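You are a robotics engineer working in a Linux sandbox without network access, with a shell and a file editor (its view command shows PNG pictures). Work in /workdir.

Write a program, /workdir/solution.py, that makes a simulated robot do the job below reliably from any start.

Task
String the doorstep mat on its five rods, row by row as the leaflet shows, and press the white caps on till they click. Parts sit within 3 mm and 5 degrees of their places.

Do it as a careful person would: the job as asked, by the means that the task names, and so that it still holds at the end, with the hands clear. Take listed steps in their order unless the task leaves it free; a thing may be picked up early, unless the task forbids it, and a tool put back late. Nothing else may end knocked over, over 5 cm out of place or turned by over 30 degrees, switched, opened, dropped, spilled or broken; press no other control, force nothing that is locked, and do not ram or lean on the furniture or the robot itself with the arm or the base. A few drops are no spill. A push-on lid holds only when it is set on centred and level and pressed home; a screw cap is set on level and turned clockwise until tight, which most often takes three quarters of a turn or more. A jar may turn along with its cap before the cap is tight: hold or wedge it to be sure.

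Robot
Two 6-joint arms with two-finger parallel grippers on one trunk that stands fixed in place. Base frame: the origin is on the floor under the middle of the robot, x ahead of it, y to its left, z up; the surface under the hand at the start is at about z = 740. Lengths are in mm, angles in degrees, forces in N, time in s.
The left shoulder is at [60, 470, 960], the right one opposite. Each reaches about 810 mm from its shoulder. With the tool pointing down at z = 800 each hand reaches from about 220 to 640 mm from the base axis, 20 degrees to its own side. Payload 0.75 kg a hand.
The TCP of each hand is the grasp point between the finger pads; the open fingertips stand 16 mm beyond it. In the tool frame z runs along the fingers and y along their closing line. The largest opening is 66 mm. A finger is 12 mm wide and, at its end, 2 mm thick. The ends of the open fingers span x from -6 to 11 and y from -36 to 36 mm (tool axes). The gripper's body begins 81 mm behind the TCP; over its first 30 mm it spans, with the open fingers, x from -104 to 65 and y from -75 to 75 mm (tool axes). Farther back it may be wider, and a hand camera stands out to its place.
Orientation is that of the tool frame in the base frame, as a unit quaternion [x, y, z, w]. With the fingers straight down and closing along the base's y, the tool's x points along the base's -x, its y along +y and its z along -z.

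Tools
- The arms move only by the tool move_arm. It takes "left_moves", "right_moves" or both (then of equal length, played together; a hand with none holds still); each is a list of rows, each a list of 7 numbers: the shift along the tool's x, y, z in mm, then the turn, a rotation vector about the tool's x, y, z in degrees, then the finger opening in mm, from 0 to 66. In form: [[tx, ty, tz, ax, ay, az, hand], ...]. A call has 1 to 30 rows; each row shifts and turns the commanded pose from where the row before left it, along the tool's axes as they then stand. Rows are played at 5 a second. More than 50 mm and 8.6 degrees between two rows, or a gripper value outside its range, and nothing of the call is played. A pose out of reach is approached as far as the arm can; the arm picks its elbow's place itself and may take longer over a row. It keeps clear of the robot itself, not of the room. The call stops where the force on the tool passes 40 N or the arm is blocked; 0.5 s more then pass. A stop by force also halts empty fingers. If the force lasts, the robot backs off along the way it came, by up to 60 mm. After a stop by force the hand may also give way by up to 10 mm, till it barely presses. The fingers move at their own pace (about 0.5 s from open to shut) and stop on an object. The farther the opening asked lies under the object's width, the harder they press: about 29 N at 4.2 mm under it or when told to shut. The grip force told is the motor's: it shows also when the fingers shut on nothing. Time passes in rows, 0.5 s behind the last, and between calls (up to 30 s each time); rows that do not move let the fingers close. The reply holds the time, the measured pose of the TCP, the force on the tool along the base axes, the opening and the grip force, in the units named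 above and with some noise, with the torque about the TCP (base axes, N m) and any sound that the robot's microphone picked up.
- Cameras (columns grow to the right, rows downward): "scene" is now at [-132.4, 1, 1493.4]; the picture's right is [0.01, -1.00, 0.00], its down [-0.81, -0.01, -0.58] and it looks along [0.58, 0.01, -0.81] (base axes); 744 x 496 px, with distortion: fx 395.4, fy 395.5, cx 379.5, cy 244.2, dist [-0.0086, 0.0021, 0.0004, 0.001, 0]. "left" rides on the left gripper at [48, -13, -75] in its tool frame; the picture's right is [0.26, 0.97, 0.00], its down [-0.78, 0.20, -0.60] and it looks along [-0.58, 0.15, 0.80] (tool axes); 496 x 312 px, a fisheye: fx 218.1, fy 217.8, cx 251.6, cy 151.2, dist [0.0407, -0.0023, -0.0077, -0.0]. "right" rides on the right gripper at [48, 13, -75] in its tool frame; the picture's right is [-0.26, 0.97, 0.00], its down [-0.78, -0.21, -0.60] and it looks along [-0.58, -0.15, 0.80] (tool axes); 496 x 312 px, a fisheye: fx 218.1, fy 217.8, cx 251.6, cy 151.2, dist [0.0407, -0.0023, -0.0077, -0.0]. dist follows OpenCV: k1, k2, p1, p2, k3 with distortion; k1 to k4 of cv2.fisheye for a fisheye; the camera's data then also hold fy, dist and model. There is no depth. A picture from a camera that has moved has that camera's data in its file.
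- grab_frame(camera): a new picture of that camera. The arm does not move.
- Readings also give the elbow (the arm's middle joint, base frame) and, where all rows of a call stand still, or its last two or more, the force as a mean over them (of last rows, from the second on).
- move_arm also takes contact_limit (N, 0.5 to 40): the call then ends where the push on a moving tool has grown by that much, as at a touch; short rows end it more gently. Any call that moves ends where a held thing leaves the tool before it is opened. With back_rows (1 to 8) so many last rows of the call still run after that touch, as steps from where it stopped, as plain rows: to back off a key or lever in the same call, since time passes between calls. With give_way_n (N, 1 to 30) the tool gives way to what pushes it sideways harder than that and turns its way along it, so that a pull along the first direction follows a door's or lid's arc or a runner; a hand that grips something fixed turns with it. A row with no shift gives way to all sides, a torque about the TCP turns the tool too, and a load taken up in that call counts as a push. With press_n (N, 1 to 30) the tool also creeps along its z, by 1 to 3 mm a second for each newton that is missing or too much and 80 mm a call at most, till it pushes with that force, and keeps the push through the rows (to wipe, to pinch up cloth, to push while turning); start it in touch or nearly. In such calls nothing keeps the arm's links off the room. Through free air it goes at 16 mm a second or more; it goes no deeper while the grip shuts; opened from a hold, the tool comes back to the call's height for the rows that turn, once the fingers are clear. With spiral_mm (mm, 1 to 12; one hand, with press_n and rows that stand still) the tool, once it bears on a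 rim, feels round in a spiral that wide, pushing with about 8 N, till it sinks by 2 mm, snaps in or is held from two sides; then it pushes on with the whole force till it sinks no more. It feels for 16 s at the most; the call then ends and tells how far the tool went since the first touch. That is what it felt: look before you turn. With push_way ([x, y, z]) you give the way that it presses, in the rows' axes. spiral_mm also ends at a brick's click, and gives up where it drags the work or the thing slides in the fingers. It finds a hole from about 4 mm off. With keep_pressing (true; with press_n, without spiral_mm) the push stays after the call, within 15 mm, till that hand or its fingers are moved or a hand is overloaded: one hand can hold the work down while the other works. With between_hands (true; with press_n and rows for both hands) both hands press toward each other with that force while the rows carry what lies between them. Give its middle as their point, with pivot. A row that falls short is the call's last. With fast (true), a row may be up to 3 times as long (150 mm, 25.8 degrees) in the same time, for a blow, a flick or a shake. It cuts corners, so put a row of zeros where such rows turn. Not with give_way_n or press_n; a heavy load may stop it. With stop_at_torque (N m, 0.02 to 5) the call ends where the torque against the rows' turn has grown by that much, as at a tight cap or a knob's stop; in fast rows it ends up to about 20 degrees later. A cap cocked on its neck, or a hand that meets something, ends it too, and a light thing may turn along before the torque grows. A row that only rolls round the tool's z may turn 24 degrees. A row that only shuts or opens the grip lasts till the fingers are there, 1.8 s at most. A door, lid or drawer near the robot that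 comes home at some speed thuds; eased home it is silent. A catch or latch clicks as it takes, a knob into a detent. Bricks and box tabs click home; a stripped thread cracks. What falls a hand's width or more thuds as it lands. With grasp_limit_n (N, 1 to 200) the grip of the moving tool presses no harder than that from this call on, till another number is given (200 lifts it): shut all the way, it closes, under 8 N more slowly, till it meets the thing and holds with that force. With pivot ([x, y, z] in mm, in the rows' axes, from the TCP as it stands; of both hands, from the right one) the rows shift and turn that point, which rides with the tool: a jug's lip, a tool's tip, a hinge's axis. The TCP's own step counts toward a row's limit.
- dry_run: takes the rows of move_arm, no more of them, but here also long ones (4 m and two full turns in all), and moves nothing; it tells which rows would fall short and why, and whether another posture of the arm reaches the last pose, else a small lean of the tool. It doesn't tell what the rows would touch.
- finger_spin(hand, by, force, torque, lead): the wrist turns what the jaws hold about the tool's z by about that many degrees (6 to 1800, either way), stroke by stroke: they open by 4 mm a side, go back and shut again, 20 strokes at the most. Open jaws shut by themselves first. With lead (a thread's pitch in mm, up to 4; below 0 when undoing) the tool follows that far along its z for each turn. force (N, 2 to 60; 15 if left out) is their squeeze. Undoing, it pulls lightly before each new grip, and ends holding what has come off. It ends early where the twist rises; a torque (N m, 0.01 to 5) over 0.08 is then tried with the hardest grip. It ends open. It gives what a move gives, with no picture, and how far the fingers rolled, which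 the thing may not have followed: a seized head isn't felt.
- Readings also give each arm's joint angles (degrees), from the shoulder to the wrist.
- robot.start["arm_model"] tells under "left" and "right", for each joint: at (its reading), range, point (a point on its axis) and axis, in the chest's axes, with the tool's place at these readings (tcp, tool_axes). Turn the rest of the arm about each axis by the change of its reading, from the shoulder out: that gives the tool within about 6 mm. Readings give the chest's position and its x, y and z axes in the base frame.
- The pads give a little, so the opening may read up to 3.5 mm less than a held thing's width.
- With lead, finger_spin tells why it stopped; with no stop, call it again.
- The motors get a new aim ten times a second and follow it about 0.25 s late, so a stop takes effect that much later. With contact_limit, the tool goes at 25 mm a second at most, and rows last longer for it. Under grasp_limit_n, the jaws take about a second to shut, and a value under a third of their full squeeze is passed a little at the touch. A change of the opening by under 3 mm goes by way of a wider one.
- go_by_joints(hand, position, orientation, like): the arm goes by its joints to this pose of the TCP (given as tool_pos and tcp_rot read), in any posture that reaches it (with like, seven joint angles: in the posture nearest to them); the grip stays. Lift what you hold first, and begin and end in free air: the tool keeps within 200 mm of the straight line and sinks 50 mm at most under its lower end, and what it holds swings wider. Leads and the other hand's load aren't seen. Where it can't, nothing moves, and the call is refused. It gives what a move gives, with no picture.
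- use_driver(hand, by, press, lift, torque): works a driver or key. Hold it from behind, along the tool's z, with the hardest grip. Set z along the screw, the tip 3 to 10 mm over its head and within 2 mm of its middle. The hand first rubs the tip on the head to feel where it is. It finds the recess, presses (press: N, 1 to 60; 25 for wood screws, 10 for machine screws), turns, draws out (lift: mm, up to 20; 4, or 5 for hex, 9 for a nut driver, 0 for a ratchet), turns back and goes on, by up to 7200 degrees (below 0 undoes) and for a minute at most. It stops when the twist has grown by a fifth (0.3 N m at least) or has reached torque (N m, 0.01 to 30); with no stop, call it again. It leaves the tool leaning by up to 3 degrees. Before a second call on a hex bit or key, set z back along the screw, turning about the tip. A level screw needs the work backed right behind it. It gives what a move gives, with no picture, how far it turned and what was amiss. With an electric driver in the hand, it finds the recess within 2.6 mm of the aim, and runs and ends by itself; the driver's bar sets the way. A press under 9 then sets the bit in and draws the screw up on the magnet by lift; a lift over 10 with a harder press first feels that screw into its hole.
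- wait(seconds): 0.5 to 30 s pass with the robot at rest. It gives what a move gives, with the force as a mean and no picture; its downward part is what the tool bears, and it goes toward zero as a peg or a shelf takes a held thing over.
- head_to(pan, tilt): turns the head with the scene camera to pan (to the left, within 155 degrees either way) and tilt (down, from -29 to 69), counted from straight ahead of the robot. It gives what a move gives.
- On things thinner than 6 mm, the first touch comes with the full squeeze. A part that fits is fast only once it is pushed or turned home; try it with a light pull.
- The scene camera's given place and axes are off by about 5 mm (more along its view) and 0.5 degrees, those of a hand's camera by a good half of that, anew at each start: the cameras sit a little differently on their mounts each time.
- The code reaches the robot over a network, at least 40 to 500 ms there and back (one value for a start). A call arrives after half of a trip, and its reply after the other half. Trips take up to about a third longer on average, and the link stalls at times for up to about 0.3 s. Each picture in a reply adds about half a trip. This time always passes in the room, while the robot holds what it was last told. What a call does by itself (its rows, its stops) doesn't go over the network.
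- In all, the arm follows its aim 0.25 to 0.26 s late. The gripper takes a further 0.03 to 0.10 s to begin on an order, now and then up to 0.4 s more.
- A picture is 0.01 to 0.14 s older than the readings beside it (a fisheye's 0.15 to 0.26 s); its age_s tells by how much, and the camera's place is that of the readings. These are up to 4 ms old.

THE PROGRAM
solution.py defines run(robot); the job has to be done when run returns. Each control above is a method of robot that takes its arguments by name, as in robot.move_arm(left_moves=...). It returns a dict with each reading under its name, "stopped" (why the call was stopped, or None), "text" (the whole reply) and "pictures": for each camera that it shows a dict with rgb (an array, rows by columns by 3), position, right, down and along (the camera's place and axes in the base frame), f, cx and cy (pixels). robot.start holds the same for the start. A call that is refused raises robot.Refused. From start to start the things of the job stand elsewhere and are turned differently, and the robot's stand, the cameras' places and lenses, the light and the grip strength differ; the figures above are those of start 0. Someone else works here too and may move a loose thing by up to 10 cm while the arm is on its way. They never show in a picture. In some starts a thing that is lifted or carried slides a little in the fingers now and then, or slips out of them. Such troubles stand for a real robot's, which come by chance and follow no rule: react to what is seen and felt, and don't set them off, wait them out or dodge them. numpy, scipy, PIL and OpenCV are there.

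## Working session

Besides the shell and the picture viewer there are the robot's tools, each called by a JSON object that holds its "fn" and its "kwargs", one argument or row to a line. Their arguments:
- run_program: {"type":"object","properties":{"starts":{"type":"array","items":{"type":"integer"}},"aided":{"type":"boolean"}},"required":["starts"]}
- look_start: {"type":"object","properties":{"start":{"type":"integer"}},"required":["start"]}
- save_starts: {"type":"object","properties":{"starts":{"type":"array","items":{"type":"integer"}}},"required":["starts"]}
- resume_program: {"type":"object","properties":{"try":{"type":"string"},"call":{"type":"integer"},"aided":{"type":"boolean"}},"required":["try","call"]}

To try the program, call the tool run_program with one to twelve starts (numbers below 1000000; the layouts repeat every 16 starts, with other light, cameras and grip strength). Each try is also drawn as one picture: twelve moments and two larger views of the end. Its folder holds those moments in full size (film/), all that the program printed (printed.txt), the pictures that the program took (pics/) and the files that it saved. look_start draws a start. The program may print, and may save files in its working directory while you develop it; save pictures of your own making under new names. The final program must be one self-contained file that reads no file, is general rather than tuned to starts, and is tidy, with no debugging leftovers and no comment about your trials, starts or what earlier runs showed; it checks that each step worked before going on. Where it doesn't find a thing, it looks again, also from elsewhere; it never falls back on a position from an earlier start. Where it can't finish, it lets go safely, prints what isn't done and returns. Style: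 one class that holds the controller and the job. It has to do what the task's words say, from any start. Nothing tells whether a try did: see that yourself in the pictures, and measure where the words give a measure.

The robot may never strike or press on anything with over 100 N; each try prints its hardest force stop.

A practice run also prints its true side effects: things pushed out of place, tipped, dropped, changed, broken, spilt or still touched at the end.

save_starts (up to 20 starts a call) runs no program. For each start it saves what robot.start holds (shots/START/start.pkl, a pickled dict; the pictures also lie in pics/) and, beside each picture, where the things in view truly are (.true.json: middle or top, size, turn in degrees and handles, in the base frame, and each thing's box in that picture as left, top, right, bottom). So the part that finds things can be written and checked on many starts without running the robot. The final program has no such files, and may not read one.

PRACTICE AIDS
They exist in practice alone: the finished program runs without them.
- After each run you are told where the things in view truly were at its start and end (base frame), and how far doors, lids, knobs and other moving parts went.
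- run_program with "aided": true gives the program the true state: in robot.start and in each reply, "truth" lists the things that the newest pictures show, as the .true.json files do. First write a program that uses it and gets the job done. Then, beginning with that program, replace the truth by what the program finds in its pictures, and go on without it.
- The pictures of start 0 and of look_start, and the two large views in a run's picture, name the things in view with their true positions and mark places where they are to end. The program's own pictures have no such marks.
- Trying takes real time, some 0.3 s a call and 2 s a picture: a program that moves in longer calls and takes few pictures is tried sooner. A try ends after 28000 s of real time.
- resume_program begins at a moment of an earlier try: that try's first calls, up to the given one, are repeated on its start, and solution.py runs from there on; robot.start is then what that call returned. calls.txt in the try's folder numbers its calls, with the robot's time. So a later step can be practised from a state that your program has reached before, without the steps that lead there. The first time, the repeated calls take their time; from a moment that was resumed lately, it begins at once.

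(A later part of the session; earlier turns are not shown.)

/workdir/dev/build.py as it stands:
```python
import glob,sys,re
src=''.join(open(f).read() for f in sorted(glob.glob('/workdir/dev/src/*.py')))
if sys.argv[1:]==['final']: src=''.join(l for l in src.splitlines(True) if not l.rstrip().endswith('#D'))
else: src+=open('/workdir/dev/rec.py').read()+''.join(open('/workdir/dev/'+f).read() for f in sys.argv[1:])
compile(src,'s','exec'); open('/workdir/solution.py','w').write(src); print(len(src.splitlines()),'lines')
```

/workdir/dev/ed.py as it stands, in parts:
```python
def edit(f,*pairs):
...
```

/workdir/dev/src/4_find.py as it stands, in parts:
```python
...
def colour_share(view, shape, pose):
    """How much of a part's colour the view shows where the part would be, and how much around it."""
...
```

```bash
cd /workdir/dev; cat src/5_space.py src/6_plan.py
```

```text
# ---------------------------------------------------------------- room to move

# The left hand behind its fingers: slide, motor, wrist, top block, camera stalk and camera.
HAND_BODIES = [box((-18, 18), (-76, 76), (-98, -73)) + box((-33, 31), (-30, 30), [-98]),
               box((-39, 14), (-21, 21), (-134, -86)),
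               np.vstack([ring(86, 86, 43, -134), ring(76, 76, 38, -215)]),
               box((-109, -39), (-26, 26), (-137, -113)) + box([-101], (-26, 26), [-96]),
               box((18, 46), (-18, -6), (-91, -82)),
               box((43, 63), (-23, -5), [-81]) + box([53], (-23, -5), (-91, -71))]
FOREARM_BODIES = [box((-26, 26), (-48, 48), (-100, 20)), box((-24, 24), (-35, 35), (-300, -100))]
HAND, FOREARM = (np.vstack([skin(body) for body in bodies]) for bodies in (HAND_BODIES, FOREARM_BODIES))
FINGER = skin(fingers(0)[0].corners, 5)

# Grades of room: how far the hand stays beside and above everything else.
MARGINS = np.array([(0, 1), (2, 1.5), (4, 2), (6, 3), (10, 4), (18, 22)])
SNUG, FREE = 3, len(MARGINS)
MAP_CORNER, MAP_CELL, MAP_SIZE = np.array([-200, -1000]), 2, np.array([650, 1000])


def height_maps(jig, parts):
    """The heights of all that is on and around the table, grown by each of the margins."""
    fixtures = [box(*BOARD.T, [BOARD_TOP - JIG_TOP]), RAILS.corners, JIG.rim]
    fixtures += [ring(5, 5, 2.5, ROD_LENGTH) + place * X for place in ROD_PLACES]
    fixtures += [box((-212, 212), (-101 - 133 * up, 133 * up - 367), [271 * up - 22]) for up in np.linspace(0, 1, 35)]
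    blocks = [carry(jig, np.array(fixture)) for fixture in fixtures]
    blocks += [carry(part.pose, part.shape.corners) for part in parts]
    blocks += [np.array(box((-200, 182), (-650, 650), [840]))]
    blocks += [ring(170, 170, 85, 1000) + [60, 470 * side, 0] for side in (1, -1)]
    heights = np.full(MAP_SIZE[::-1], TABLE_TOP, np.float32)
    for block in sorted(blocks, key=lambda block: block[:, 2].max()):
        outline = cv2.convexHull(np.rint((block[:, :2] - MAP_CORNER) * 16 / MAP_CELL).astype(np.int32))
        cv2.fillConvexPoly(heights, outline, float(block[:, 2].max()), shift=4)
    discs = [cv2.getStructuringElement(cv2.MORPH_ELLIPSE, (int(2 * beside / MAP_CELL) + 1,) * 2) for beside, _ in MARGINS]
    return np.array([cv2.dilate(heights, disc).ravel() + float(above) for disc, (_, above) in zip(discs, MARGINS)])


@lru_cache(maxsize=None)
def hand_points(side, opening):
    finger = FINGER + opening / 2 * Y
    return np.vstack([HAND * [1, side, 1], finger, finger * [1, -1, 1]])


@lru_cache(maxsize=None)
def hand_corners(side):
    points = hand_points(side, 36)
    return points[ConvexHull(points).vertices]


def headroom(maps, arm, joints, opening, load=np.zeros((0, 3))):
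    """How far the arm and its load could sink from here without losing each grade of room."""
    frames = arm_frames(arm, joints, arm.error)
    points = np.vstack([carry(frames[3], FOREARM), carry(frames[5], hand_points(arm.side, round(opening))),
                        carry(frames[5], load)])
    column, row = (np.clip((points[:, i] - MAP_CORNER[i]) / MAP_CELL + 0.5, 0, MAP_SIZE[i] - 1).astype(int) for i in (0, 1))
    return (points[:, 2] - maps.take(row * MAP_SIZE[0] + column, axis=1)).min(1)


def find_path(maps, arm, end):
    """Joint readings that lead the arm and its load up, across through free air and down to the end, or None."""
    def room(joints):
        return (headroom(maps, arm, joints, arm.opening or arm.width, arm.load) > -3).sum()

    def free(start, stop, grade):
        count = 4 + int(abs(stop - start) @ [1.2, 1.2, 0.9, 0.4, 0.4, 0.3])
        return all(room(start + (stop - start) * (i * 0.618 % 1)) >= grade for i in range(1, count))

    lifts = np.array([[0, -back, fold, 0, 0, 0] for back, fold in
                      [(2, 0), (5, 0), (10, 2), (16, 4), (23, 8), (20, 20), (32, 12), (36, 28), (46, 20)]])
    ups, downs = ([lift for lift in lifts if room(joints + lift) == FREE and free(joints, joints + lift, room(joints) - 1)]
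                  for joints in (arm.joints, end))
    for up, down in sorted(product(ups, downs), key=lambda pair: np.abs(pair).sum()):
        path = np.clip([arm.joints + up, end + down, end], *JOINT_RANGE)
        if free(*path[:2], FREE):
            return path
    return None


# ---------------------------------------------------------------- choosing grasps

ROOM_COST = np.array([np.inf, 18, 9, 3.5, 1, 0, 0])
REGRASP_COST = 4
HOVER = 26
RELEASE = 12


def twins(shape):
    """The turns that leave a part as it was."""
    flips = [0] if shape.colour == 'white' else [0, 180]
    return [turn('x', flip) @ turn('z', spin) for flip in flips for spin in range(0, 360, 15 if shape.round else 180)]


@lru_cache(maxsize=None)
def grasps(kind):
    """The ways to hold a part: the tool's pose in its frame, the width gripped and the risk."""
    shape, ways = SHAPES[kind], []
    if shape.round:
        leans = range(-180, 180, 10) if shape.colour == 'white' else range(-90, 90, 10)
        for lean, across, (depth, risk) in product(leans, (-3, 0, 3), [(5, 0), (9, 0.3), (12, 0.8), (15, 2)]):
            ways.append(Record(tool=pointing(0, lean) @ shift(-2.5 - across, 0, -depth), width=shape.width,
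                               cost=risk + abs(across) / 8))
    else:
        for (roll, width, height), lean, offset, (depth, risk) in product(
                [(0, shape.width, shape.height), (90, shape.height, shape.width)],
                (-20, 0, 15, 25, 35, 43, 50), (-20, 0, 10, 20, 40), [(23, 0), (17, 0.5), (12, 2.5), (8, 6)]):
            tip = carry(pointing(0, lean), FINGER)[:, 2].min()
            ways.append(Record(tool=turn('x', roll) @ shift(-offset, 0, height / 2 - depth - tip) @ pointing(0, lean),
                               width=width, cost=risk + offset ** 2 * shape.length / 65000))
    return ways


def site(purpose, shape, ground, options):
    """Where a hand meets a part. Each option is the part's pose, a turn of the tool on the spot and a risk."""
    poses, spins, costs = (np.array(column) for column in zip(*options))
    alike = np.array(twins(shape))
    return Record(purpose=purpose, poses=(poses[:, None] @ alike).reshape(-1, 4, 4), costs=costs.repeat(len(alike)),
                  spins=Rotation.from_rotvec(spins, degrees=True).as_matrix().repeat(len(alike), axis=0),
                  ground=ground)


def pick_site(part):
    """A bar may also be taken askew or aslant, for the closing fingers turn it their way."""
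    pose, spins = part.pose, [np.zeros(3)]
    if part.shape.round:
        pose = pose @ turn('z', heading(pose[2, :2]))
    else:
        spins += [axis * angle for axis in (pose[:3, 0], Z) for angle in (-24, -12, -5, 5, 12, 24)]
    ground = carry(pose, part.shape.corners)[:, 2].min()
    return site('pick', part.shape, ground, [(pose, spin, norm(spin) / 5) for spin in spins])


def rest_site(shape, pose, jig):
    """A bar may also be let go tilted, to fall on its side."""
    tilts = [0, -37, 37] if not shape.round and abs(pose[2, 2]) < 0.5 else [0]
    options = [(shift(z=3) @ rested(shape, pose @ turn('x', tilt), jig), np.zeros(3), abs(tilt) / 5) for tilt in tilts]
    return site('rest', shape, BOARD_TOP, options)


def rod_site(slot):
    """The part with its underside at the tips of its rods."""
    place = site('rods', slot.shape, JIG_TOP, [(shift(z=slot.depth) @ slot.pose, np.zeros(3), 0)])
    place.depth = slot.depth
    return place


def appraise(arm, ways, place):
    """For all grasps and options: the tool's pose, the cost to the arm, and a lower bound of the whole cost."""
    held = np.array([way.tool for way in ways])
    lean = np.degrees(np.arccos(np.clip(-held[:, :3, 2] @ (place.spins @ place.poses[:, :3, :3])[:, 2].T, -1, 1)))
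    way, option = fit = np.nonzero(lean < (95 if place.purpose == 'rods' else 58))
    tools, costs = np.zeros((*lean.shape, 4, 4)), np.full((2, *lean.shape), np.inf)
    poses = place.poses[option] @ held[way]
    poses[:, :3, :3] = place.spins[option] @ poses[:, :3, :3]
    lowest = (poses[:, 2, :3] @ hand_corners(arm.side).T).min(1) + poses[:, 2, 3] - place.ground
    tools[fit] = poses
    costs[0][fit] = place.costs[option] + (lean[fit] / 45) ** 2 + (strain(arm, poses) + strain(arm, shift(z=HOVER) @ poses)) / 2
    costs[1][fit] = costs[0][fit] + ROOM_COST[np.searchsorted(MARGINS[:, 1], lowest)]
    return tools, *costs


def best_stance(maps, arm, way, place, tools, costs, bounds):
    """The best of a site's options for one grasp, now also judged by the room it leaves."""
    best = Record(cost=np.inf)
    for option in np.argsort(bounds)[:8]:
        for spare in (24, 12, 36, 8) if place.purpose == 'pick' else (RELEASE,):
            if bounds[option] + 0.3 >= best.cost:
                return best
            sink = headroom(maps, arm, solve_joints(arm, tools[option]), way.width + spare)
            cost, depth = costs[option] + ROOM_COST[(sink > 0).sum()], 0
            if place.purpose == 'rods':
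                depths = np.linspace(0, min(sink[SNUG], place.depth), 9)
                within = np.isfinite(strain(arm, np.array([shift(z=-down) @ tools[option] for down in depths])))
                depth = depths[within.cumprod().sum() - 1]
                short = max(0, 1 - depth / min(28, place.depth - 1))
                cost += ((place.depth - depth) / 28) ** 2 + (60 * short if short < 0.56 else np.inf)
            if cost < best.cost:
                best = Record(cost=cost, tool=tools[option], pose=place.poses[option], opening=way.width + spare, depth=depth)
    return best


def best_move(arms, ways, source, target, maps_before, maps_after, effort):
    """The best arm and grasp for taking a part from one site to another; its cost is infinite if there is none."""
    choices, best = [], Record(cost=np.inf)
    for arm in arms:
        for way, *ends in zip(ways, *appraise(arm, ways, source), *appraise(arm, ways, target)):
            choices.append((way.cost + ends[2].min() + ends[5].min(), arm, way, ends))
    for rank, (bound, arm, way, ends) in enumerate(sorted(choices, key=lambda choice: choice[0])):
        if bound + 0.5 >= best.cost or rank > (effort if best.cost < 20 else 4 * effort):
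            break
        give = best_stance(maps_after, arm, way, target, *ends[3:])
        if way.cost + ends[2].min() + give.cost < best.cost:
            take = best_stance(maps_before, arm, way, source, *ends[:3])
            if way.cost + take.cost + give.cost < best.cost:
                best = Record(cost=way.cost + take.cost + give.cost, arm=arm, way=way, take=take, give=give, target=target)
    return best


def free_spots(shape, jig, others, roll):
    """The best poses on the board before the jig for laying a part down, each with its risk."""
    taken, spots = np.vstack([spine(other) for other in others] + [jig[:3, 3]]), []
    yaws = range(0, 180, 30) if not shape.round else range(0, 360, 45) if roll else [0]
    for x, y, yaw in product(range(-360, 361, 40), range(110, 231, 40), yaws):
        pose = jig @ shift(x, y) @ turn('z', yaw) @ turn('x', roll)
        line = spine(Record(shape=shape, pose=pose))
        room = min(norm(line[:, None, :2] - taken[:, :2], axis=-1).min() - 24, inset(BOARD, jig, line).min(),
                   carry(inv(jig), line)[:, 1].min() - 60)
        if room > 18:
            spots.append(Record(pose=rested(shape, pose, jig), risk=40 / room, aside=abs(x) / 100))
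    return sorted(spots, key=lambda spot: spot.risk + spot.aside)[:12 + 8 * len(yaws)]


def plan_move(arms, jig, part, slot, others):
    """The next move of a part toward its slot: straight there, or to a spot where it can be gripped anew."""
    before, after = height_maps(jig, others + [part]), height_maps(jig, others)
    source, goal, ways = pick_site(part), rod_site(slot), grasps(part.kind)
    best = best_move(arms, ways, source, goal, before, after, 80)
    if best.cost < 16:
        return best

    def bounds(place):
        return np.array([appraise(arm, ways, place)[2] for arm in arms]) + [[way.cost / 2] for way in ways]

    first, last = bounds(source).min(2), bounds(goal).min(2)
    rolls = [0] if part.shape.round and part.pose[2, 2] > 0.5 else [0, 90]
    spots = [spot for roll in rolls for spot in free_spots(part.shape, jig, others, roll)]
    for spot in spots:
        spot.shape, spot.site = part.shape, rest_site(part.shape, spot.pose, jig)
        here = bounds(spot.site)
        spot.bound = spot.risk + (first + here.min(2)).min() + (here[..., spot.site.costs == 0].min(2) + last).min()
    for rank, spot in enumerate(sorted(spots, key=lambda spot: spot.bound)):
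        if spot.bound + REGRASP_COST >= best.cost or rank > (3 if best.cost < 30 else 25):
            break
        there = best_move(arms, ways, source, spot.site, before, after, 25)
        if there.cost < best.cost:
            onward = best_move(arms, ways, pick_site(spot), goal, height_maps(jig, others + [spot]), after, 25)
            there.cost += REGRASP_COST + spot.risk + onward.cost
            best = min(best, there, key=lambda move: move.cost)
    return best


def plan_removal(arms, jig, part, others):
    """A move that takes a part out of the way, to a free spot."""
    before, after = height_maps(jig, others + [part]), height_maps(jig, others)
    spots = free_spots(part.shape, jig, others + [part], 90 * (abs(part.pose[2, 2]) < 0.5))
    moves = [best_move(arms, grasps(part.kind), pick_site(part), rest_site(part.shape, spot.pose, jig), before, after, 10)
             for spot in spots[::3]]
    return min(moves, key=lambda move: move.cost, default=Record(cost=np.inf))


def mat_slots(jig):
    """Where the parts belong, in the leaflet's order; depth is how far down the rods each one goes."""
    odd = [('black link', 120), ('black link', -40), ('spacer', -160)]
    even = [('spacer', 160), ('red link', 40), ('red link', -120)]
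    rows = [odd, even, odd, even, [('edge strip', 0)], [('cap', place) for place in ROD_PLACES]]
    slots = []
    for number, (row, bottom) in enumerate(zip(rows, (0, 30, 60, 90, 120, 143)), 1):
        for kind, place in row:
            slots.append(Record(kind=kind, shape=SHAPES[kind], row=number, depth=ROD_LENGTH - bottom,
                                pose=jig @ shift(place, 0, bottom + SHAPES[kind].height / 2),
                                steps=0, served=False, clicked=False))
    return slots
```

```bash
cd /workdir/dev; sed -n 1,300p src/7_job.py
```

```text
# ---------------------------------------------------------------- the job

# How far a joint's command leads its reading while it turns forward and while it turns backward.
LEAD_FORWARD = np.array([0.07, 0.5, 0.2, 0.1, 0.1, 0.1])
LEAD_BACKWARD = np.array([-0.07, -1.8, -0.2, -0.1, -0.1, -0.1])

# Poses of the left hand as x, y, z, yaw and lean; the right hand's are their mirror images.
PARK = (250, 520, 1050, 0, 0)
TOUR = [(350, 300, 980, -20, -20), (410, 240, 920, -50, -20), (370, 360, 880, -30, -10), (380, 220, 880, -30, -10),
        (280, 130, 930, 20, 0), (380, 150, 900, 70, 10), (400, 300, 900, 40, -15), (430, 130, 930, -10, 0),
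        (390, 110, 880, -140, -20), (360, 260, 890, -90, 10), (420, 400, 920, -90, 30), (400, 530, 890, -130, 0),
        (430, 450, 920, -160, 15), (380, 300, 1000, -60, 15), (420, 150, 970, -30, 20), (480, 110, 990, -55, 30),
        (556, 180, 990, -90, 35), (520, 40, 990, -75, 40)]

# Where a part is tried on its rods, one after the other: along the gap between the fingers and across it.
PROBES = [(0, 0), (0, 0), (2, 0.5), (-2, -0.5), (0, 2), (0, -2), (4, 0), (-4, 0), (2.5, -2), (-2.5, 2)]


class Setback(Exception):
    """A step did not work."""


class MatJob:
    """Controls the robot and strings the mat."""

    def __init__(self, robot):
        self.robot = robot
        self.head = Record(name='scene', error=np.zeros(6), spread=HEAD_SPREAD)
        self.arms = [Record(name=name, side=side, shoulder=shift(60, 470 * side, 960), error=NO_ERROR, spread=ARM_SPREAD,
                            signs=np.array([-side, 1, 1, -side, 1, -side]), lead=np.zeros(6), opening=66,
                            part=None, way=None, hold=None, load=np.zeros((0, 3)))
                     for name, side in (('left', 1), ('right', -1))]
        self.note(robot.start)
        for arm in self.arms:
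            arm.mount = inv(arm.read_tool) @ camera_pose(robot.start['pictures'][arm.name])
        self.jig, self.scene = None, None
        self.loose, self.filled, self.open = [], [], []
        self.false_finds, self.laid_down = [], np.zeros(3)

    # ------------------------------------------------------------ moving

    def note(self, reply):
        """Takes over the readings of a reply."""
        self.reply = reply
        for arm in self.arms:
            arm.read_tool = shift(*reply[f'{arm.name}_tool_pos'])
            arm.read_tool[:3, :3] = Rotation.from_quat(reply[f'{arm.name}_tcp_rot']).as_matrix()
            arm.joints = sharpen(arm, np.delete(reply[f'{arm.name}_joint angles'], 2) * arm.signs, arm.read_tool)
            arm.width, arm.push = reply[f'{arm.name}_grip_width'], reply[f'{arm.name}_wrist_force'][2]

    def tool(self, arm):
        return arm_frames(arm, arm.joints, arm.error)[-1]

    def follow(self, arm, path, pace=45, rest=0, **options):
        """Moves the arm through these joint readings, at so many mm a row, and rests for some rows."""
        aims, at = [arm.joints + arm.lead], arm.joints
        dev = (arm.name, arm.joints, arm.lead, pace, rest, arm.part is not None, path)  #D
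        for joints in path:
            moving = abs(joints - at) > (LEAD_FORWARD - LEAD_BACKWARD) / 8
            lead = np.where(moving, np.where(joints > at, LEAD_FORWARD, LEAD_BACKWARD), arm.lead)
            if lead[1] != arm.lead[1] or (pace > 30 and len(aims) > 1):
                aims.append(at + lead)
            for count in range(1, 200):
                leg = np.linspace(at, joints, count + 1) + lead
                steps = tool_steps(arm, leg)
                if norm(steps[:, :3], axis=1).max() < pace and norm(steps[:, 3:], axis=1).max() < 7.5:
                    break
            aims += list(leg[1:])
            at, arm.lead = joints, lead
        rows = [[*map(float, step), float(arm.opening)] for step in tool_steps(arm, aims + aims[-1:] * rest)]
        for first in range(0, len(rows), 30):
            self.note(self.robot.move_arm(**{f'{arm.name}_moves': rows[first:first + 30]}, **options))
            stopped = self.reply['stopped']
            if stopped:
                arm.lead = np.zeros(6)
                say('STOP', [line[:300] for line in self.reply['text'].split('\n') if 'row' in line])  #D
            if arm.part and arm.width < 14:
                kind = arm.part.kind
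                self.set_hold(arm, None, None)
                raise Setback(f'the {kind} slipped out of the fingers')
            if stopped:
                raise Setback(f'the {arm.name} arm stopped: {stopped}')
        MOVES.append((*dev, arm.lead, arm.joints, arm.push))  #D

    def glide(self, arm, tool, pace=8, **options):
        """Moves the tool along a straight line."""
        start = self.tool(arm)
        step = step_between(start, tool)
        count = 1 + int(norm(step[:3]) / max(15, pace))
        self.follow(arm, [np.clip(solve_joints(arm, nudge(start, step * (i + 1) / count)), *JOINT_RANGE)
                          for i in range(count)], pace, **options)
        say('    glide', step[:3], 'miss', step_between(tool, self.tool(arm)), 'F', np.array(self.reply[arm.name + '_wrist_force']), 'w', arm.width, 'q3', arm.joints[2])  #D

    def settle(self, arm, tool, tolerance):
        """Moves the tool to a pose and corrects it till it is within the tolerance or touches something."""
        for _ in range(5):
            self.glide(arm, tool, 5)
            miss = step_between(tool, self.tool(arm))
            if arm.push > 10 or norm(miss[:2]) < tolerance and abs(miss[2]) < 2.5 * tolerance:
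                break

    def set_fingers(self, arm, opening):
        arm.opening = min(opening, 66)
        self.follow(arm, [], rest=3)

    def maps(self):
        return height_maps(self.jig, self.loose + self.filled)

    def clear_above(self, arm, tool):
        """The nearest pose above this one in which the hand is free, as far as the arm reaches."""
        rise = np.clip(3 - headroom(self.maps(), arm, solve_joints(arm, tool), arm.opening or arm.width, arm.load)[-1], 0, 250)
        tools = np.array([shift(z=up) @ tool for up in np.linspace(0, rise, 12)])
        return tools[np.isfinite(strain(arm, tools[1:])).cumprod().sum()]

    def lift(self, arm, pace):
        for _ in range(4):
            above = self.clear_above(arm, self.tool(arm))
            if above[2, 3] < self.tool(arm)[2, 3] + 8:
                break
            self.glide(arm, above, pace)

    def travel(self, arm, tool):
        """Lifts the hand clear and takes it through free air to this pose."""
        self.lift(arm, 14)
        path = find_path(self.maps(), arm, solve_joints(arm, tool))
        if path is None:
            raise Setback(f'the {arm.name} arm has no free way')
        self.follow(arm, path, rest=2)
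        say('    travel', tool[:3, 3], 'miss', step_between(tool, self.tool(arm)), 'w', arm.width)  #D

    def station(self, arm, x, y, z, yaw, lean):
        return shift(x, y * arm.side, z) @ pointing(yaw * arm.side, lean)

    # ------------------------------------------------------------ looking

    def look(self, owner):
        return make_view(self.robot.grab_frame(camera=owner.name)['pictures'][owner.name], owner)

    def locate_jig(self):
        for pan, tilt in [(0, 50), (0, 42), (15, 50), (-15, 50), (0, 58)]:
            self.robot.head_to(pan=pan, tilt=tilt)
            self.scene = self.look(self.head)
            self.head.tint = wood_tint([self.scene], level_grid(range(320, 640, 10), range(-300, 300, 10), BOARD_TOP))
            self.jig = find_jig(self.scene)
            if self.jig is not None:
                return
        raise Setback('the rods are not to be seen')

    def calibrate(self):
        """Shows the table to all cameras and works out where arms, rods and parts truly are."""
        for arm in self.arms:
            self.follow(arm, [solve_joints(arm, self.station(arm, *PARK))])
        self.locate_jig()
        self.open = mat_slots(self.jig)
        self.take_stock(self.scene, 0.3)
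        views = [self.scene]
        for arm in self.arms:
            own = []
            for stop in TOUR:
                self.follow(arm, [solve_joints(arm, self.station(arm, *stop))], rest=2)
                own.append(self.look(arm))
            self.follow(arm, [solve_joints(arm, self.station(arm, *PARK))])
            arm.tint = wood_tint(own, carry(self.jig, level_grid(range(-400, 401, 20), range(60, 240, 20), -30)))
            arm.error = rough_errors(arm, own[:8], self.loose)
            views += own
        marks = [part for part in self.loose if inset(BOARD, self.jig, spine(part)).min() > 15 and part.pose[2, 2] > 0.9]
        for part in marks:
            part.expected = rested(part.shape, shift(*part.pose[:3, 3]) @ turn('z', heading(part.pose[:3, 0])), self.jig)
            part.firm = firmness([30, 30, 0.05, 0.05, 0.05, 30])
        jig = Record(shape=JIG, pose=self.jig, expected=self.jig, firm=firmness([30, 30, 0.3, 0.02, 0.02, 30]))
        adjust(views, marks + [jig], [12, 10, 8, 8, 6, 6, 4, 4, 3, 2, 2, 2])
        self.jig = jig.pose
        self.open = mat_slots(self.jig)
        for view in views:
            self.take_stock(view, 0.3)
        say('jig', self.jig[:3, 3], 'parts', len(self.loose))  #D

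    def parts_of(self, kind):
        return [part for part in self.loose if part.kind == kind]

    def missing(self, kind):
        return sum(slot.kind == kind for slot in self.open) > len(self.parts_of(kind))

    def patch(self, part):
        """The logarithm of the colour that the head sees at a part's place."""
        return np.log(sample(self.scene.smooth, project(self.scene, core(part))[None]) + 20).mean((0, 1))

    def forget(self, part):
        self.loose = [other for other in self.loose if other is not part]

    def mat_height(self):
        return max([slot.pose[2, 3] + slot.shape.height / 2 - JIG_TOP for slot in self.filled], default=0)

    def take_stock(self, view, least, kinds=SHAPES):
        """Adds the parts that are missing and that the view shows with at least this score."""
        found = find_parts(view, self.jig, filter(self.missing, kinds), self.mat_height())
        for part in found:
            part.score /= 3 ** sum(norm(part.pose[:2, 3] - place[:2]) < 10 for place in self.false_finds)
        for part in sorted(found, key=lambda part: -part.score):
            if part.score > least and self.missing(part.kind) and all(gap(part, other) > -8 for other in self.loose + self.filled):
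                part.patch, part.inspected = self.patch(part), False
                self.loose.append(part)
                say('  found', part.kind, part.pose[:3, 3], part.score, view.owner.name)  #D

    def park(self, arm):
        if norm(step_between(self.tool(arm), self.station(arm, *PARK))) > 30:
            self.travel(arm, self.station(arm, *PARK))

    def survey(self):
        """Clears the head's view, takes a picture and forgets the parts whose spots have changed."""
        for arm in self.arms:
            self.park(arm)
        self.scene = self.look(self.head)
        say('  changes', np.sort([abs(self.patch(part) - part.patch).max() for part in self.loose] + [0])[-3:])  #D
        self.loose = [part for part in self.loose if abs(self.patch(part) - part.patch).max() < 0.2]

    def look_at(self, arm, point, distances, like):
        """A picture of a point from the free pose that is most like the given one, or None."""
        tools = np.array([shift(*point) @ pointing(yaw, lean) @ shift(z=-distance)
                          for yaw, lean, distance in product(range(0, 360, 15), (-15, 5, 20, 35, 50), distances)])
        costs = strain(arm, tools) + 2 * unlike(tools, like) + norm(tools[:, :3, 3] - point, axis=1) / 30
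        maps, arm.opening = self.maps(), 66
        for tool in tools[np.argsort(costs)][:np.isfinite(costs).sum()]:
            if headroom(maps, arm, solve_joints(arm, tool), arm.opening)[-1] > 0:
                self.park(self.other(arm))
                self.travel(arm, tool)
                return self.look(arm)
        return None

    def nearer_arm(self, point):
        return self.arms[int(point[1] < 0)]

    def search(self, kinds):
        """Looks over the table with the hands' cameras till no part of these kinds is missing."""
        for x, y in [(120, -60), (-120, -60), (0, 130), (-250, 150), (-290, -120), (-450, 40), (-430, 220),
                     (250, 150), (290, -120), (450, 40), (430, 220)]:
            if any(self.missing(kind) for kind in kinds):
                point = carry(self.jig, np.array([x, y, -15]))
                arm = self.nearer_arm(point)
                view = self.look_at(arm, point, (150, 200, 250), pointing(heading(point - arm.shoulder[:3, 3]), -15))
                say('  search', point, view is not None)  #D
                if view:
                    self.take_stock(view, 0.2)

    def inspect(self, part):
        """Measures a part from close by, and from other sides too unless it plainly stands upright."""
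        planned, views = part.move.cost < np.inf, []
        arm = part.move.arm if planned else self.nearer_arm(part.pose[:3, 3])
        like = part.move.take.tool if planned else pointing(0, 0)
        for swing in (0, 80, -80):
            views += filter(None, [self.look_at(arm, part.pose[:3, 3], (70, 110, 160, 210), turn('z', swing) @ like)])
            if not views:
                break
            fit = measure_again(views, part, self.jig, self.mat_height())
            say('  inspect', part.kind, fit.pose[:3, 3], step_between(part.pose, fit.pose)[:3], 'up', fit.pose[2, 2], np.array(fit.scores), fit.share)  #D
            KEEP.append((len(CALLS) - 1, part.kind, fit.pose))  #D
            if fit.share < 0.1 and min(fit.scores) < 0.55:
                break
            if (fit.upright or len(views) > 1) and np.mean(fit.scores) > 0.68 - 0.08 * len(views):
                part.pose, part.inspected = fit.pose, True
                part.patch = self.patch(part)
                return
        self.forget(part)
        self.false_finds.append(part.pose[:3, 3])
        raise Setback(f'the {part.kind} is not where it was seen')

    def measure_held(self, arm):
        """Measures how the part sits in the fingers, and gives its pose."""
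        self.follow(arm, [], rest=1)
        view = self.look(arm)
        fit = measure_gripped(view, arm.part.shape, arm.hold)
        say('  held', step_between(arm.hold, inv(view.tool) @ fit.pose), fit.scores[0], 'at', fit.pose[:3, 3])  #D
        KEEP.append((len(CALLS) - 1, arm.part.kind, fit.pose))  #D
        self.set_hold(arm, arm.part, inv(view.tool) @ fit.pose)
        return fit.pose

    def sits(self, slot, view):
        """Whether the view shows the slot's part in its place."""
        fit = fit_pose([view], slot.shape, slot.pose, firmness([1, 1, 2, 0.5, 0.5, 0.5]), radii=(4, 3, 2, 2))
        share = 0.5 if slot.kind == 'cap' else colour_share(view, slot.shape, fit.pose)
        say('  sits', slot.kind, view.owner.name, fit.pose[:3, 3] - slot.pose[:3, 3], fit.scores[0], share)  #D
        return norm(fit.pose[:3, 3] - slot.pose[:3, 3]) < 3 and fit.scores[0] + share / 2 > 0.75

    def is_filled(self, slot):
        """Whether the slot's part is in place; a hand looks too if the head sees what was not expected."""
        filled = self.sits(slot, self.scene)
        if filled != slot.served:
            point = slot.pose[:3, 3]
            view = self.look_at(self.nearer_arm(point), point, (110, 160, 210), pointing(0, 35))
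            filled = self.sits(slot, view) if view else filled
        slot.served = False
        return filled

    # ------------------------------------------------------------ handling parts

    def set_hold(self, arm, part, hold):
        """Notes which part the hand holds, and its pose in the tool's frame."""
        arm.part, arm.hold = part, hold
        arm.load = carry(hold, part.shape.skin) if part else np.zeros((0, 3))
```

```bash
cd /workdir/dev; sed -n 301,600p src/7_job.py; cat rec.py ed.py
```

```text
    def descend(self, arm, tool, height):
        """Comes down in stages to this height above a pose, correcting the course at each, or to a touch."""
        for _ in range(12):
            above = self.tool(arm)[2, 3] - tool[2, 3]
            if above < height + 3:
                break
            aside = norm(self.tool(arm)[:2, 3] - tool[:2, 3])
            self.glide(arm, shift(z=max(height, above - (8 if aside > 3 else 30))) @ tool)
            if arm.push > 12:
                break

    def close_in(self, arm, part, tool):
        """Brings the open fingers around a part, looking again above it and when they are there."""
        views, pose = [], part.pose
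        self.descend(arm, tool, 30)
        for heights in ((14, 0), (0,)):
            self.follow(arm, [], rest=1)
            views.append(self.look(arm))
            fit = fit_pose(views, part.shape, part.pose, firmness([1.5, 1.5, 1, 0.5, 0.5, 2]), pose)
            say('  near', step_between(part.pose, fit.pose), np.array(fit.scores))  #D
            KEEP.append((len(CALLS) - 1, part.kind, fit.pose))  #D
            if min(fit.scores) < 0.3 or norm(step_between(part.pose, fit.pose)) > 8:
                self.forget(part)
                raise Setback(f'the {part.kind} has moved')
            tool, pose = fit.pose @ inv(pose) @ tool, fit.pose
            for height in heights:
                if norm(step_between(shift(z=height) @ tool, self.tool(arm))[:3]) > 2.5:
                    self.settle(arm, shift(z=height + 0.5) @ tool, 1 + height / 14)
        return tool

    def pick(self, part, move):
        arm, take = move.arm, move.take
        arm.opening = min(take.opening, 66)
        self.travel(arm, self.clear_above(arm, take.tool))
        tool = self.close_in(arm, part, take.tool)
        self.set_fingers(arm, 0)
        self.forget(part)
        say('  gripped', arm.width, move.way.width)  #D
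        if not -4 < arm.width - move.way.width < 6:
            self.set_fingers(arm, take.opening)
            raise Setback(f'the fingers did not close on the {part.kind}')
        arm.way = move.way
        self.set_hold(arm, part, shift(*carry(inv(self.tool(arm)), tool[:3, 3]) * [1, 0, 1]) @ inv(move.way.tool))
        self.lift(arm, 10)
        self.measure_held(arm)

    def release(self, arm):
        """Opens the fingers a little; one that lies under the part is drawn out."""
        self.set_hold(arm, None, None)
        self.set_fingers(arm, arm.width + RELEASE)
        if abs(self.tool(arm)[2, 1]) > 0.5:
            self.glide(arm, self.tool(arm) @ shift(z=-45))

    def stance(self, arm, way, place, maps):
        """The best of a site's options for a grasp, with the hand turning no more than need be."""
        tools, costs, bounds = (column[0] for column in appraise(arm, [way], place))
        detour = 2 * np.minimum(unlike(tools, self.tool(arm)), 0.5)
        return best_stance(maps, arm, way, place, tools, costs + detour, bounds + detour)

    def approach(self, arm, slot):
        """Brings the part just over its rods, measuring it again there; gives the stance taken."""
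        for _ in range(3):
            stance = self.stance(arm, Record(tool=inv(arm.hold), width=arm.width), rod_site(slot), self.maps())
            if stance.cost == np.inf:
                break
            step = step_between(self.tool(arm), stance.tool)
            if norm(step[:2]) > 10 or norm(step[3:]) > 5 or step[2] > -7:
                self.travel(arm, self.clear_above(arm, stance.tool))
            self.descend(arm, stance.tool, 13)
            self.measure_held(arm)
            if norm(step_between(stance.tool, stance.pose @ inv(arm.hold))) < 5:
                stance.tool = stance.pose @ inv(arm.hold)
                return stance
        raise Setback(f'the {slot.kind} sits badly in the fingers')

    def set_down(self, arm, stance):
        tool = shift(z=max(0, (stance.pose - stance.tool @ arm.hold)[2, 3])) @ stance.tool
        self.travel(arm, self.clear_above(arm, tool))
        self.descend(arm, tool, 6)
        self.descend(arm, tool, -1)
        self.glide(arm, shift(z=-4.5) @ tool, 5)
        self.laid_down = stance.pose[:3, 3]
        self.release(arm)

    def put_away(self, arm):
        """Lays the held part on the board wherever that can be done."""
        shape, maps = arm.part.shape, self.maps()
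        stances = [self.stance(arm, arm.way, rest_site(shape, spot.pose, self.jig), maps)
                   for roll in (0, 90) for spot in free_spots(shape, self.jig, self.loose, roll)]
        stances = [stance for stance in stances if stance.cost < np.inf]
        if not stances:
            raise Setback(f'there is no room to lay the {arm.part.kind} down')
        self.set_down(arm, min(stances, key=lambda stance: stance.cost - 8 * abs(stance.pose[2, 2])))

    def press(self, arm, tool, is_cap):
        """Creeps down through a pose till it meets resistance or is deep enough; tells whether a cap clicked."""
        depth = tool[2, 3] - self.tool(arm)[2, 3]
        for _ in range(20):
            self.glide(arm, shift(z=-depth - 4) @ tool if depth < 4 else shift(z=-4) @ self.tool(arm), 5)
            depth = tool[2, 3] - self.tool(arm)[2, 3]
            say('   depth', depth, 'snap' in self.reply['text'])  #D
            if 'snap' in self.reply['text']:
                return True
            if arm.push > (28 if is_cap and depth > 6 else 8) or depth > (18 if is_cap else 12):
                break
        return False

    def feed(self, arm, tool, slot):
        """Lowers the part over the rods' tips, a cap till it clicks; tells whether it went on."""
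        slot.clicked = self.press(arm, tool, slot.kind == 'cap')
        if slot.kind == 'cap':
            return slot.clicked
        mouths = np.outer(slot.shape.holes, X) - slot.shape.height / 2 * Z
        pose = inv(slot.pose) @ self.measure_held(arm)
        misses = [carry(pose @ twin, mouths) - mouths - slot.depth * Z for twin in twins(slot.shape)]
        return abs(pose[2, 2]) > 0.98 and any(abs(miss[:, :2]).max() < 5 and -25 < miss[:, 2].max() < -6 for miss in misses)

    def string(self, arm, slot):
        """Sets the held part on its rods, feeling round if it misses, and takes it down as far as the hand can."""
        for probe in PROBES:
            stance = self.approach(arm, slot)
            tool = shift(*carry(turn('z', heading(np.cross(Z, stance.tool[:3, 1] + stance.tool[:3, 0] / 10))), np.r_[probe, 0])) @ stance.tool
            say('  probe', probe, stance.cost, float(stance.depth))  #D
            tool = shift(*OFFSET(self, probe)) @ tool  #D
            self.settle(arm, shift(z=6) @ tool, 1.5)
            if self.feed(arm, tool, slot):
                self.descend(arm, shift(z=-stance.depth) @ stance.tool, 3)
                slot.served = True
                self.release(arm)
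                return
            self.glide(arm, shift(z=20) @ tool)
        raise Setback(f'the {slot.kind} does not go on')

    def press_cap(self, slot):
        """Presses with the shut fingers on a cap that sits on its rod but was not heard to click."""
        place, maps = rod_site(slot), self.maps()
        ways = [Record(tool=shift(z=9) @ pointing(0, lean) @ shift(-7, 0, -16), width=0) for lean in (15, 30, 45)]
        stance, arm = min(((best_stance(maps, arm, way, place, *ends), arm) for arm in self.arms
                           for way, *ends in zip(ways, *appraise(arm, ways, place))), key=lambda pair: pair[0].cost)
        if stance.cost == np.inf:
            raise Setback('the cap is out of reach')
        for other in self.arms:
            self.park(other)
        self.set_fingers(arm, 0)
        self.travel(arm, self.clear_above(arm, stance.tool))
        self.settle(arm, stance.tool, 1.5)
        if not self.press(arm, stance.tool, True) and arm.push < 15:
            raise Setback('the cap was not pressed home')
        slot.clicked = slot.served = True

    # ------------------------------------------------------------ the course of the work

    def choose(self, slot):
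        """The part to move next and how to plan for it.

        First comes the part just laid ready, then those that the growing mat would shut in, and
        if none can be gripped, whatever lies close beside them.
        """
        self.take_stock(self.scene, 0.2)
        if not self.parts_of(slot.kind):
            self.take_stock(self.scene, 0.06, [slot.kind])
        if not self.parts_of(slot.kind):
            self.false_finds = []
            self.search([slot.kind])
        behind = Record(shape=SHAPES['edge strip'], pose=self.jig @ shift(y=-30))
        parts = sorted(self.parts_of(slot.kind),
                       key=lambda part: (norm(part.pose[:3, 3] - self.laid_down) > 30, gap(part, behind)))
        for part in parts:
            if self.plan(part, slot).cost < np.inf:
                return part, slot
        for part in parts:
            if not part.inspected:
                return part, slot
            for other in sorted(self.loose, key=lambda other: gap(part, other)):
                if other is not part and gap(part, other) < 70 and self.plan(other, None).cost < np.inf:
                    return other, None
        raise Setback(f'no {slot.kind} is in sight and in reach')

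    def plan(self, part, slot):
        """The part's next move toward the slot, or without one, out of the way."""
        others = [other for other in self.loose + self.filled if other is not part]
        part.move = plan_move(self.arms, self.jig, part, slot, others) if slot else plan_removal(self.arms, self.jig, part, others)
        return part.move

    def advance(self, slot):
        """Looks how things stand and takes the next step toward filling the slot."""
        for arm in self.arms:
            if arm.part:
                self.put_away(arm)
        self.survey()
        if self.is_filled(slot):
            if slot.kind == 'cap' and not slot.clicked:
                self.press_cap(slot)
            else:
                self.filled.append(self.open.pop(0))
            return
        part, goal = self.choose(slot)
        self.inspect(part)
        move = self.plan(part, goal)
        if move.cost == np.inf:
            raise Setback(f'the {part.kind} cannot be gripped as it lies')
        say('PLAN', slot.row, part.kind, part.pose[:3, 3], move.arm.name, move.cost, move.target.purpose, move.way.tool[:3, 3], 'lean', int(np.degrees(np.arccos(-move.take.tool[2, 2]))), int(np.degrees(np.arccos(-move.give.tool[2, 2]))), 'depth', int(move.give.depth), 't', int(self.reply['t']))  #D
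        self.park(self.other(move.arm))
        self.pick(part, move)
        if move.target.purpose == 'rods':
            self.string(move.arm, slot)
        else:
            self.set_down(move.arm, move.give)

    def other(self, arm):
        return self.arms[arm is self.arms[0]]

    def work(self):
        """Fills the slots in their order; gives the reason if it has to stop short."""
        self.calibrate()
        self.search(SHAPES)
        reason = 'too many steps'
        while self.open and self.open[0].steps < 16:
            self.open[0].steps += 1
            try:
                self.advance(self.open[0])
            except (Setback, self.robot.Refused) as setback:
                reason = setback
                say('SETBACK', setback)  #D
        if self.open:
            raise Setback(reason)

    def let_go(self, arm):
        """Leaves nothing in the hand and takes it clear of the work."""
        try:
            if arm.part:
                self.put_away(arm)
            self.park(arm)
        except (Setback, self.robot.Refused):
            sink = headroom(self.maps(), arm, arm.joints, arm.width, arm.load)[0]
            with suppress(Setback, self.robot.Refused):
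                if arm.part:
                    self.descend(arm, shift(z=-sink) @ self.tool(arm), 0)
            with suppress(Setback, self.robot.Refused):
                self.release(arm)
                self.follow(arm, [arm.joints - [0, 20, 0, 0, 0, 0]], 20)

    def run(self):
        try:
            self.work()
        except (Setback, self.robot.Refused) as setback:
            undone = ', '.join(f'{slot.kind} of row {slot.row}' for slot in self.open) or 'the whole mat'
            print(f'Not done: {undone} ({setback}).')
        if self.jig is not None:
            for arm in self.arms:
                self.let_go(arm)


def run(robot):
    MatJob(robot).run()

import pickle, time, traceback
NOTES=[]; KEEP=[]; CALLS=[]; MOVES=[]
def OFFSET(job,attempt): return (0,0,0)
def say(*a): NOTES.append('%d '%(len(CALLS)-1)+' '.join('['+' '.join('%.1f'%x if abs(v).max()>1 else '%.2f'%x for x in v)+']' if isinstance(v,np.ndarray) else '%.2f'%v if isinstance(v,(float,np.floating)) else str(v) for v in a))
class Rec:
    def __init__(s,r): s.r=r; s.start=r.start; s.Refused=r.Refused; s.log=CALLS; CALLS.append(('start',{},s.thin(r.start)))
    def thin(s,r):
        r=dict(r); r['pictures']={c:{k:v for k,v in p.items() if k!='rgb'} for c,p in r.get('pictures',{}).items()}; return r
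    def __getattr__(s,n):
        def f(**k):
            r=getattr(s.r,n)(**k); s.log.append((n,k,s.thin(r))); return r
        return f
    def save(s): pickle.dump(s.log,open('log.pkl','wb')); open('log.txt','w').write('\n'.join(NOTES)+'\n')
def MAIN(job): job.run()
def run(robot):
    robot=Rec(robot); job=MatJob(robot)
    try: MAIN(job)
    except Exception: say(traceback.format_exc()); print(traceback.format_exc()[-120:])
    finally:
        robot.save()
        pickle.dump(dict(owners={o.name:dict(error=o.error,tint=getattr(o,'tint',None)) for o in job.arms+[job.head]},jig=job.jig,keep=KEEP,moves=MOVES),open('state.pkl','wb'))
        print('filled',len(job.filled),'setbacks',sum('SETBACK' in n for n in NOTES),'cpu %.0f'%time.process_time())
def edit(f,*pairs):
    p='/workdir/dev/src/'+f; s=open(p).read()
    for a,b in zip(pairs[::2],pairs[1::2]):
        if isinstance(a,tuple):
            i=s.index(a[0]); j=s.index(a[1],i+1) if a[1] else len(s); s=s[:i]+b+s[j:]
        else:
            assert s.count(a)==1,(s.count(a),a); s=s.replace(a,b)
    open(p,'w').write(s)
```

```bash
cd /workdir/dev; tail -22 ../runs/015_start52/log.txt; echo; cat ../runs/015_start58/log.txt | grep -v -E "glide|travel" | head -50
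```

```text
  File "solution.py", line 1576, in run
    try: MAIN(job)
         ~~~~^^^^^
  File "solution.py", line 1573, in MAIN
    def MAIN(job): job.run()
                   ~~~~~~~^^
  File "solution.py", line 1548, in run
    self.work()
    ~~~~~~~~~^^
  File "solution.py", line 1524, in work
    self.advance(self.open[0])
    ~~~~~~~~~~~~^^^^^^^^^^^^^^
  File "solution.py", line 1494, in advance
    if self.is_filled(slot):
       ~~~~~~~~~~~~~~^^^^^^
  File "solution.py", line 1289, in is_filled
    filled = self.sits(slot, self.scene)
  File "solution.py", line 1285, in sits
    return norm(fit.pose[:3, 3] - slot.pose[:3, 3]) < 3 and fit.scores[0] + share / 2 > 0.75
                                                                            ~~~~~~^~~
TypeError: unsupported operand type(s) for /: 'list' and 'int'


4   found red link [352.6 -357.9 764.0] 0.67 scene
4   found spacer [456.6 100.6 764.0] 0.57 scene
4   found cap [434.5 -344.0 758.0] 0.55 scene
4   found red link [536.6 -481.5 764.0] 0.54 scene
4   found black link [500.8 124.1 764.1] 0.54 scene
4   found red link [463.4 -176.1 764.0] 0.53 scene
4   found cap [594.2 -394.5 758.0] 0.53 scene
4   found cap [460.4 -279.3 758.0] 0.50 scene
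4   found spacer [464.5 291.4 764.0] 0.50 scene
4   found black link [693.1 387.9 764.0] 0.48 scene
4   found spacer [482.2 352.7 764.0] 0.47 scene
4   found black link [475.4 -13.5 764.1] 0.47 scene
4   found cap [577.8 -309.0 758.0] 0.46 scene
78   found edge strip [330.1 33.4 760.2] 0.61 scene
78   found red link [652.1 -486.3 762.7] 0.33 right
78 jig [555.8 -15.2 779.1] parts 15
80   search [615.5 104.9 764.1] True
83   search [616.0 -135.1 764.1] True
85   search [425.8 -15.5 764.1] True
87   search [406.3 -265.5 764.1] True
89   search [676.4 -305.0 764.1] True
91   search [516.7 -465.3 764.1] True
93   search [336.7 -445.7 764.0] True
96   search [405.2 234.5 764.1] True
96   found black link [504.9 450.5 754.8] 0.21 left
98   search [675.2 275.0 764.1] True
100   search [514.8 434.7 764.1] True
102   search [334.9 414.3 764.1] True
104   changes [0.03 0.03 0.06]
104   sits black link scene [-0.7 0.0 -2.8] 0.31 [np.float32(0.0), np.float32(0.026721014)]
104 Traceback (most recent call last):
  File "solution.py", line 1576, in run
    try: MAIN(job)
         ~~~~^^^^^
  File "solution.py", line 1573, in MAIN
    def MAIN(job): job.run()
                   ~~~~~~~^^
  File "solution.py", line 1548, in run
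    self.work()
    ~~~~~~~~~^^
  File "solution.py", line 1524, in work
    self.advance(self.open[0])
    ~~~~~~~~~~~~^^^^^^^^^^^^^^
  File "solution.py", line 1494, in advance
    if self.is_filled(slot):
       ~~~~~~~~~~~~~~^^^^^^
  File "solution.py", line 1289, in is_filled
    filled = self.sits(slot, self.scene)
  File "solution.py", line 1285, in sits
    return norm(fit.pose[:3, 3] - slot.pose[:3, 3]) < 3 and fit.scores[0] + share / 2 > 0.75
```

```bash
cd /workdir/dev; python - <<'E'
from ed import edit
s=open('src/7_job.py').read()
if "colour_share(view, slot.shape, fit.pose)\n" in s:
    edit('7_job.py',"colour_share(view, slot.shape, fit.pose)\n","colour_share(view, slot.shape, fit.pose)[0]\n")
E
grep -n "colour_share\|measure_loose(\|fit_pose(\|likely_places(" src/*.py; python build.py
```

```text
src/3_vision.py:174:def fit_pose(views, shape, expected, firm, start=None, radii=(12, 8, 5, 4, 3, 2, 2, 2)):
src/4_find.py:73:    return None if best.pose is None else fit_pose([view], JIG, best.pose, firmness([5, 5, 0.1, 0.1, 0.1, 3])).pose
src/4_find.py:97:def colour_share(view, shape, pose):
src/4_find.py:122:def measure_loose(views, shape, places, jig, effort=0):
src/4_find.py:128:        fit = fit_pose(views, shape, start, firmness([8, 8, 0.7, 0.5, 0.5, 12] if level else [8, 8, 1.5, 12, 12, 12]))
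src/4_find.py:129:        fit.share, around = np.mean([colour_share(view, shape, fit.pose) for view in views], axis=0)
src/4_find.py:159:def likely_places(view, jig, shape, grid, mat_height, count):
src/4_find.py:175:        for score, place in likely_places(view, jig, SHAPES[kind], grid, mat_height, 12):
src/4_find.py:176:            fit = measure_loose([view], SHAPES[kind], [place], jig)
src/4_find.py:187:        peaks = likely_places(view, jig, part.shape, level_grid(x + span, y + span, PLAN_LEVEL), mat_height, 3)
src/4_find.py:189:    return measure_loose(views, part.shape, places, jig, len(views))
src/4_find.py:237:        fit = fit_pose([view], shape, between, at_pinch.T @ firm @ at_pinch, start)
src/7_job.py:279:        fit = fit_pose([view], slot.shape, slot.pose, firmness([1, 1, 2, 0.5, 0.5, 0.5]), radii=(4, 3, 2, 2))
src/7_job.py:280:        share = 0.5 if slot.kind == 'cap' else colour_share(view, slot.shape, fit.pose)[0]
src/7_job.py:319:            fit = fit_pose(views, part.shape, part.pose, firmness([1.5, 1.5, 1, 0.5, 0.5, 2]), pose)
1581 lines
```

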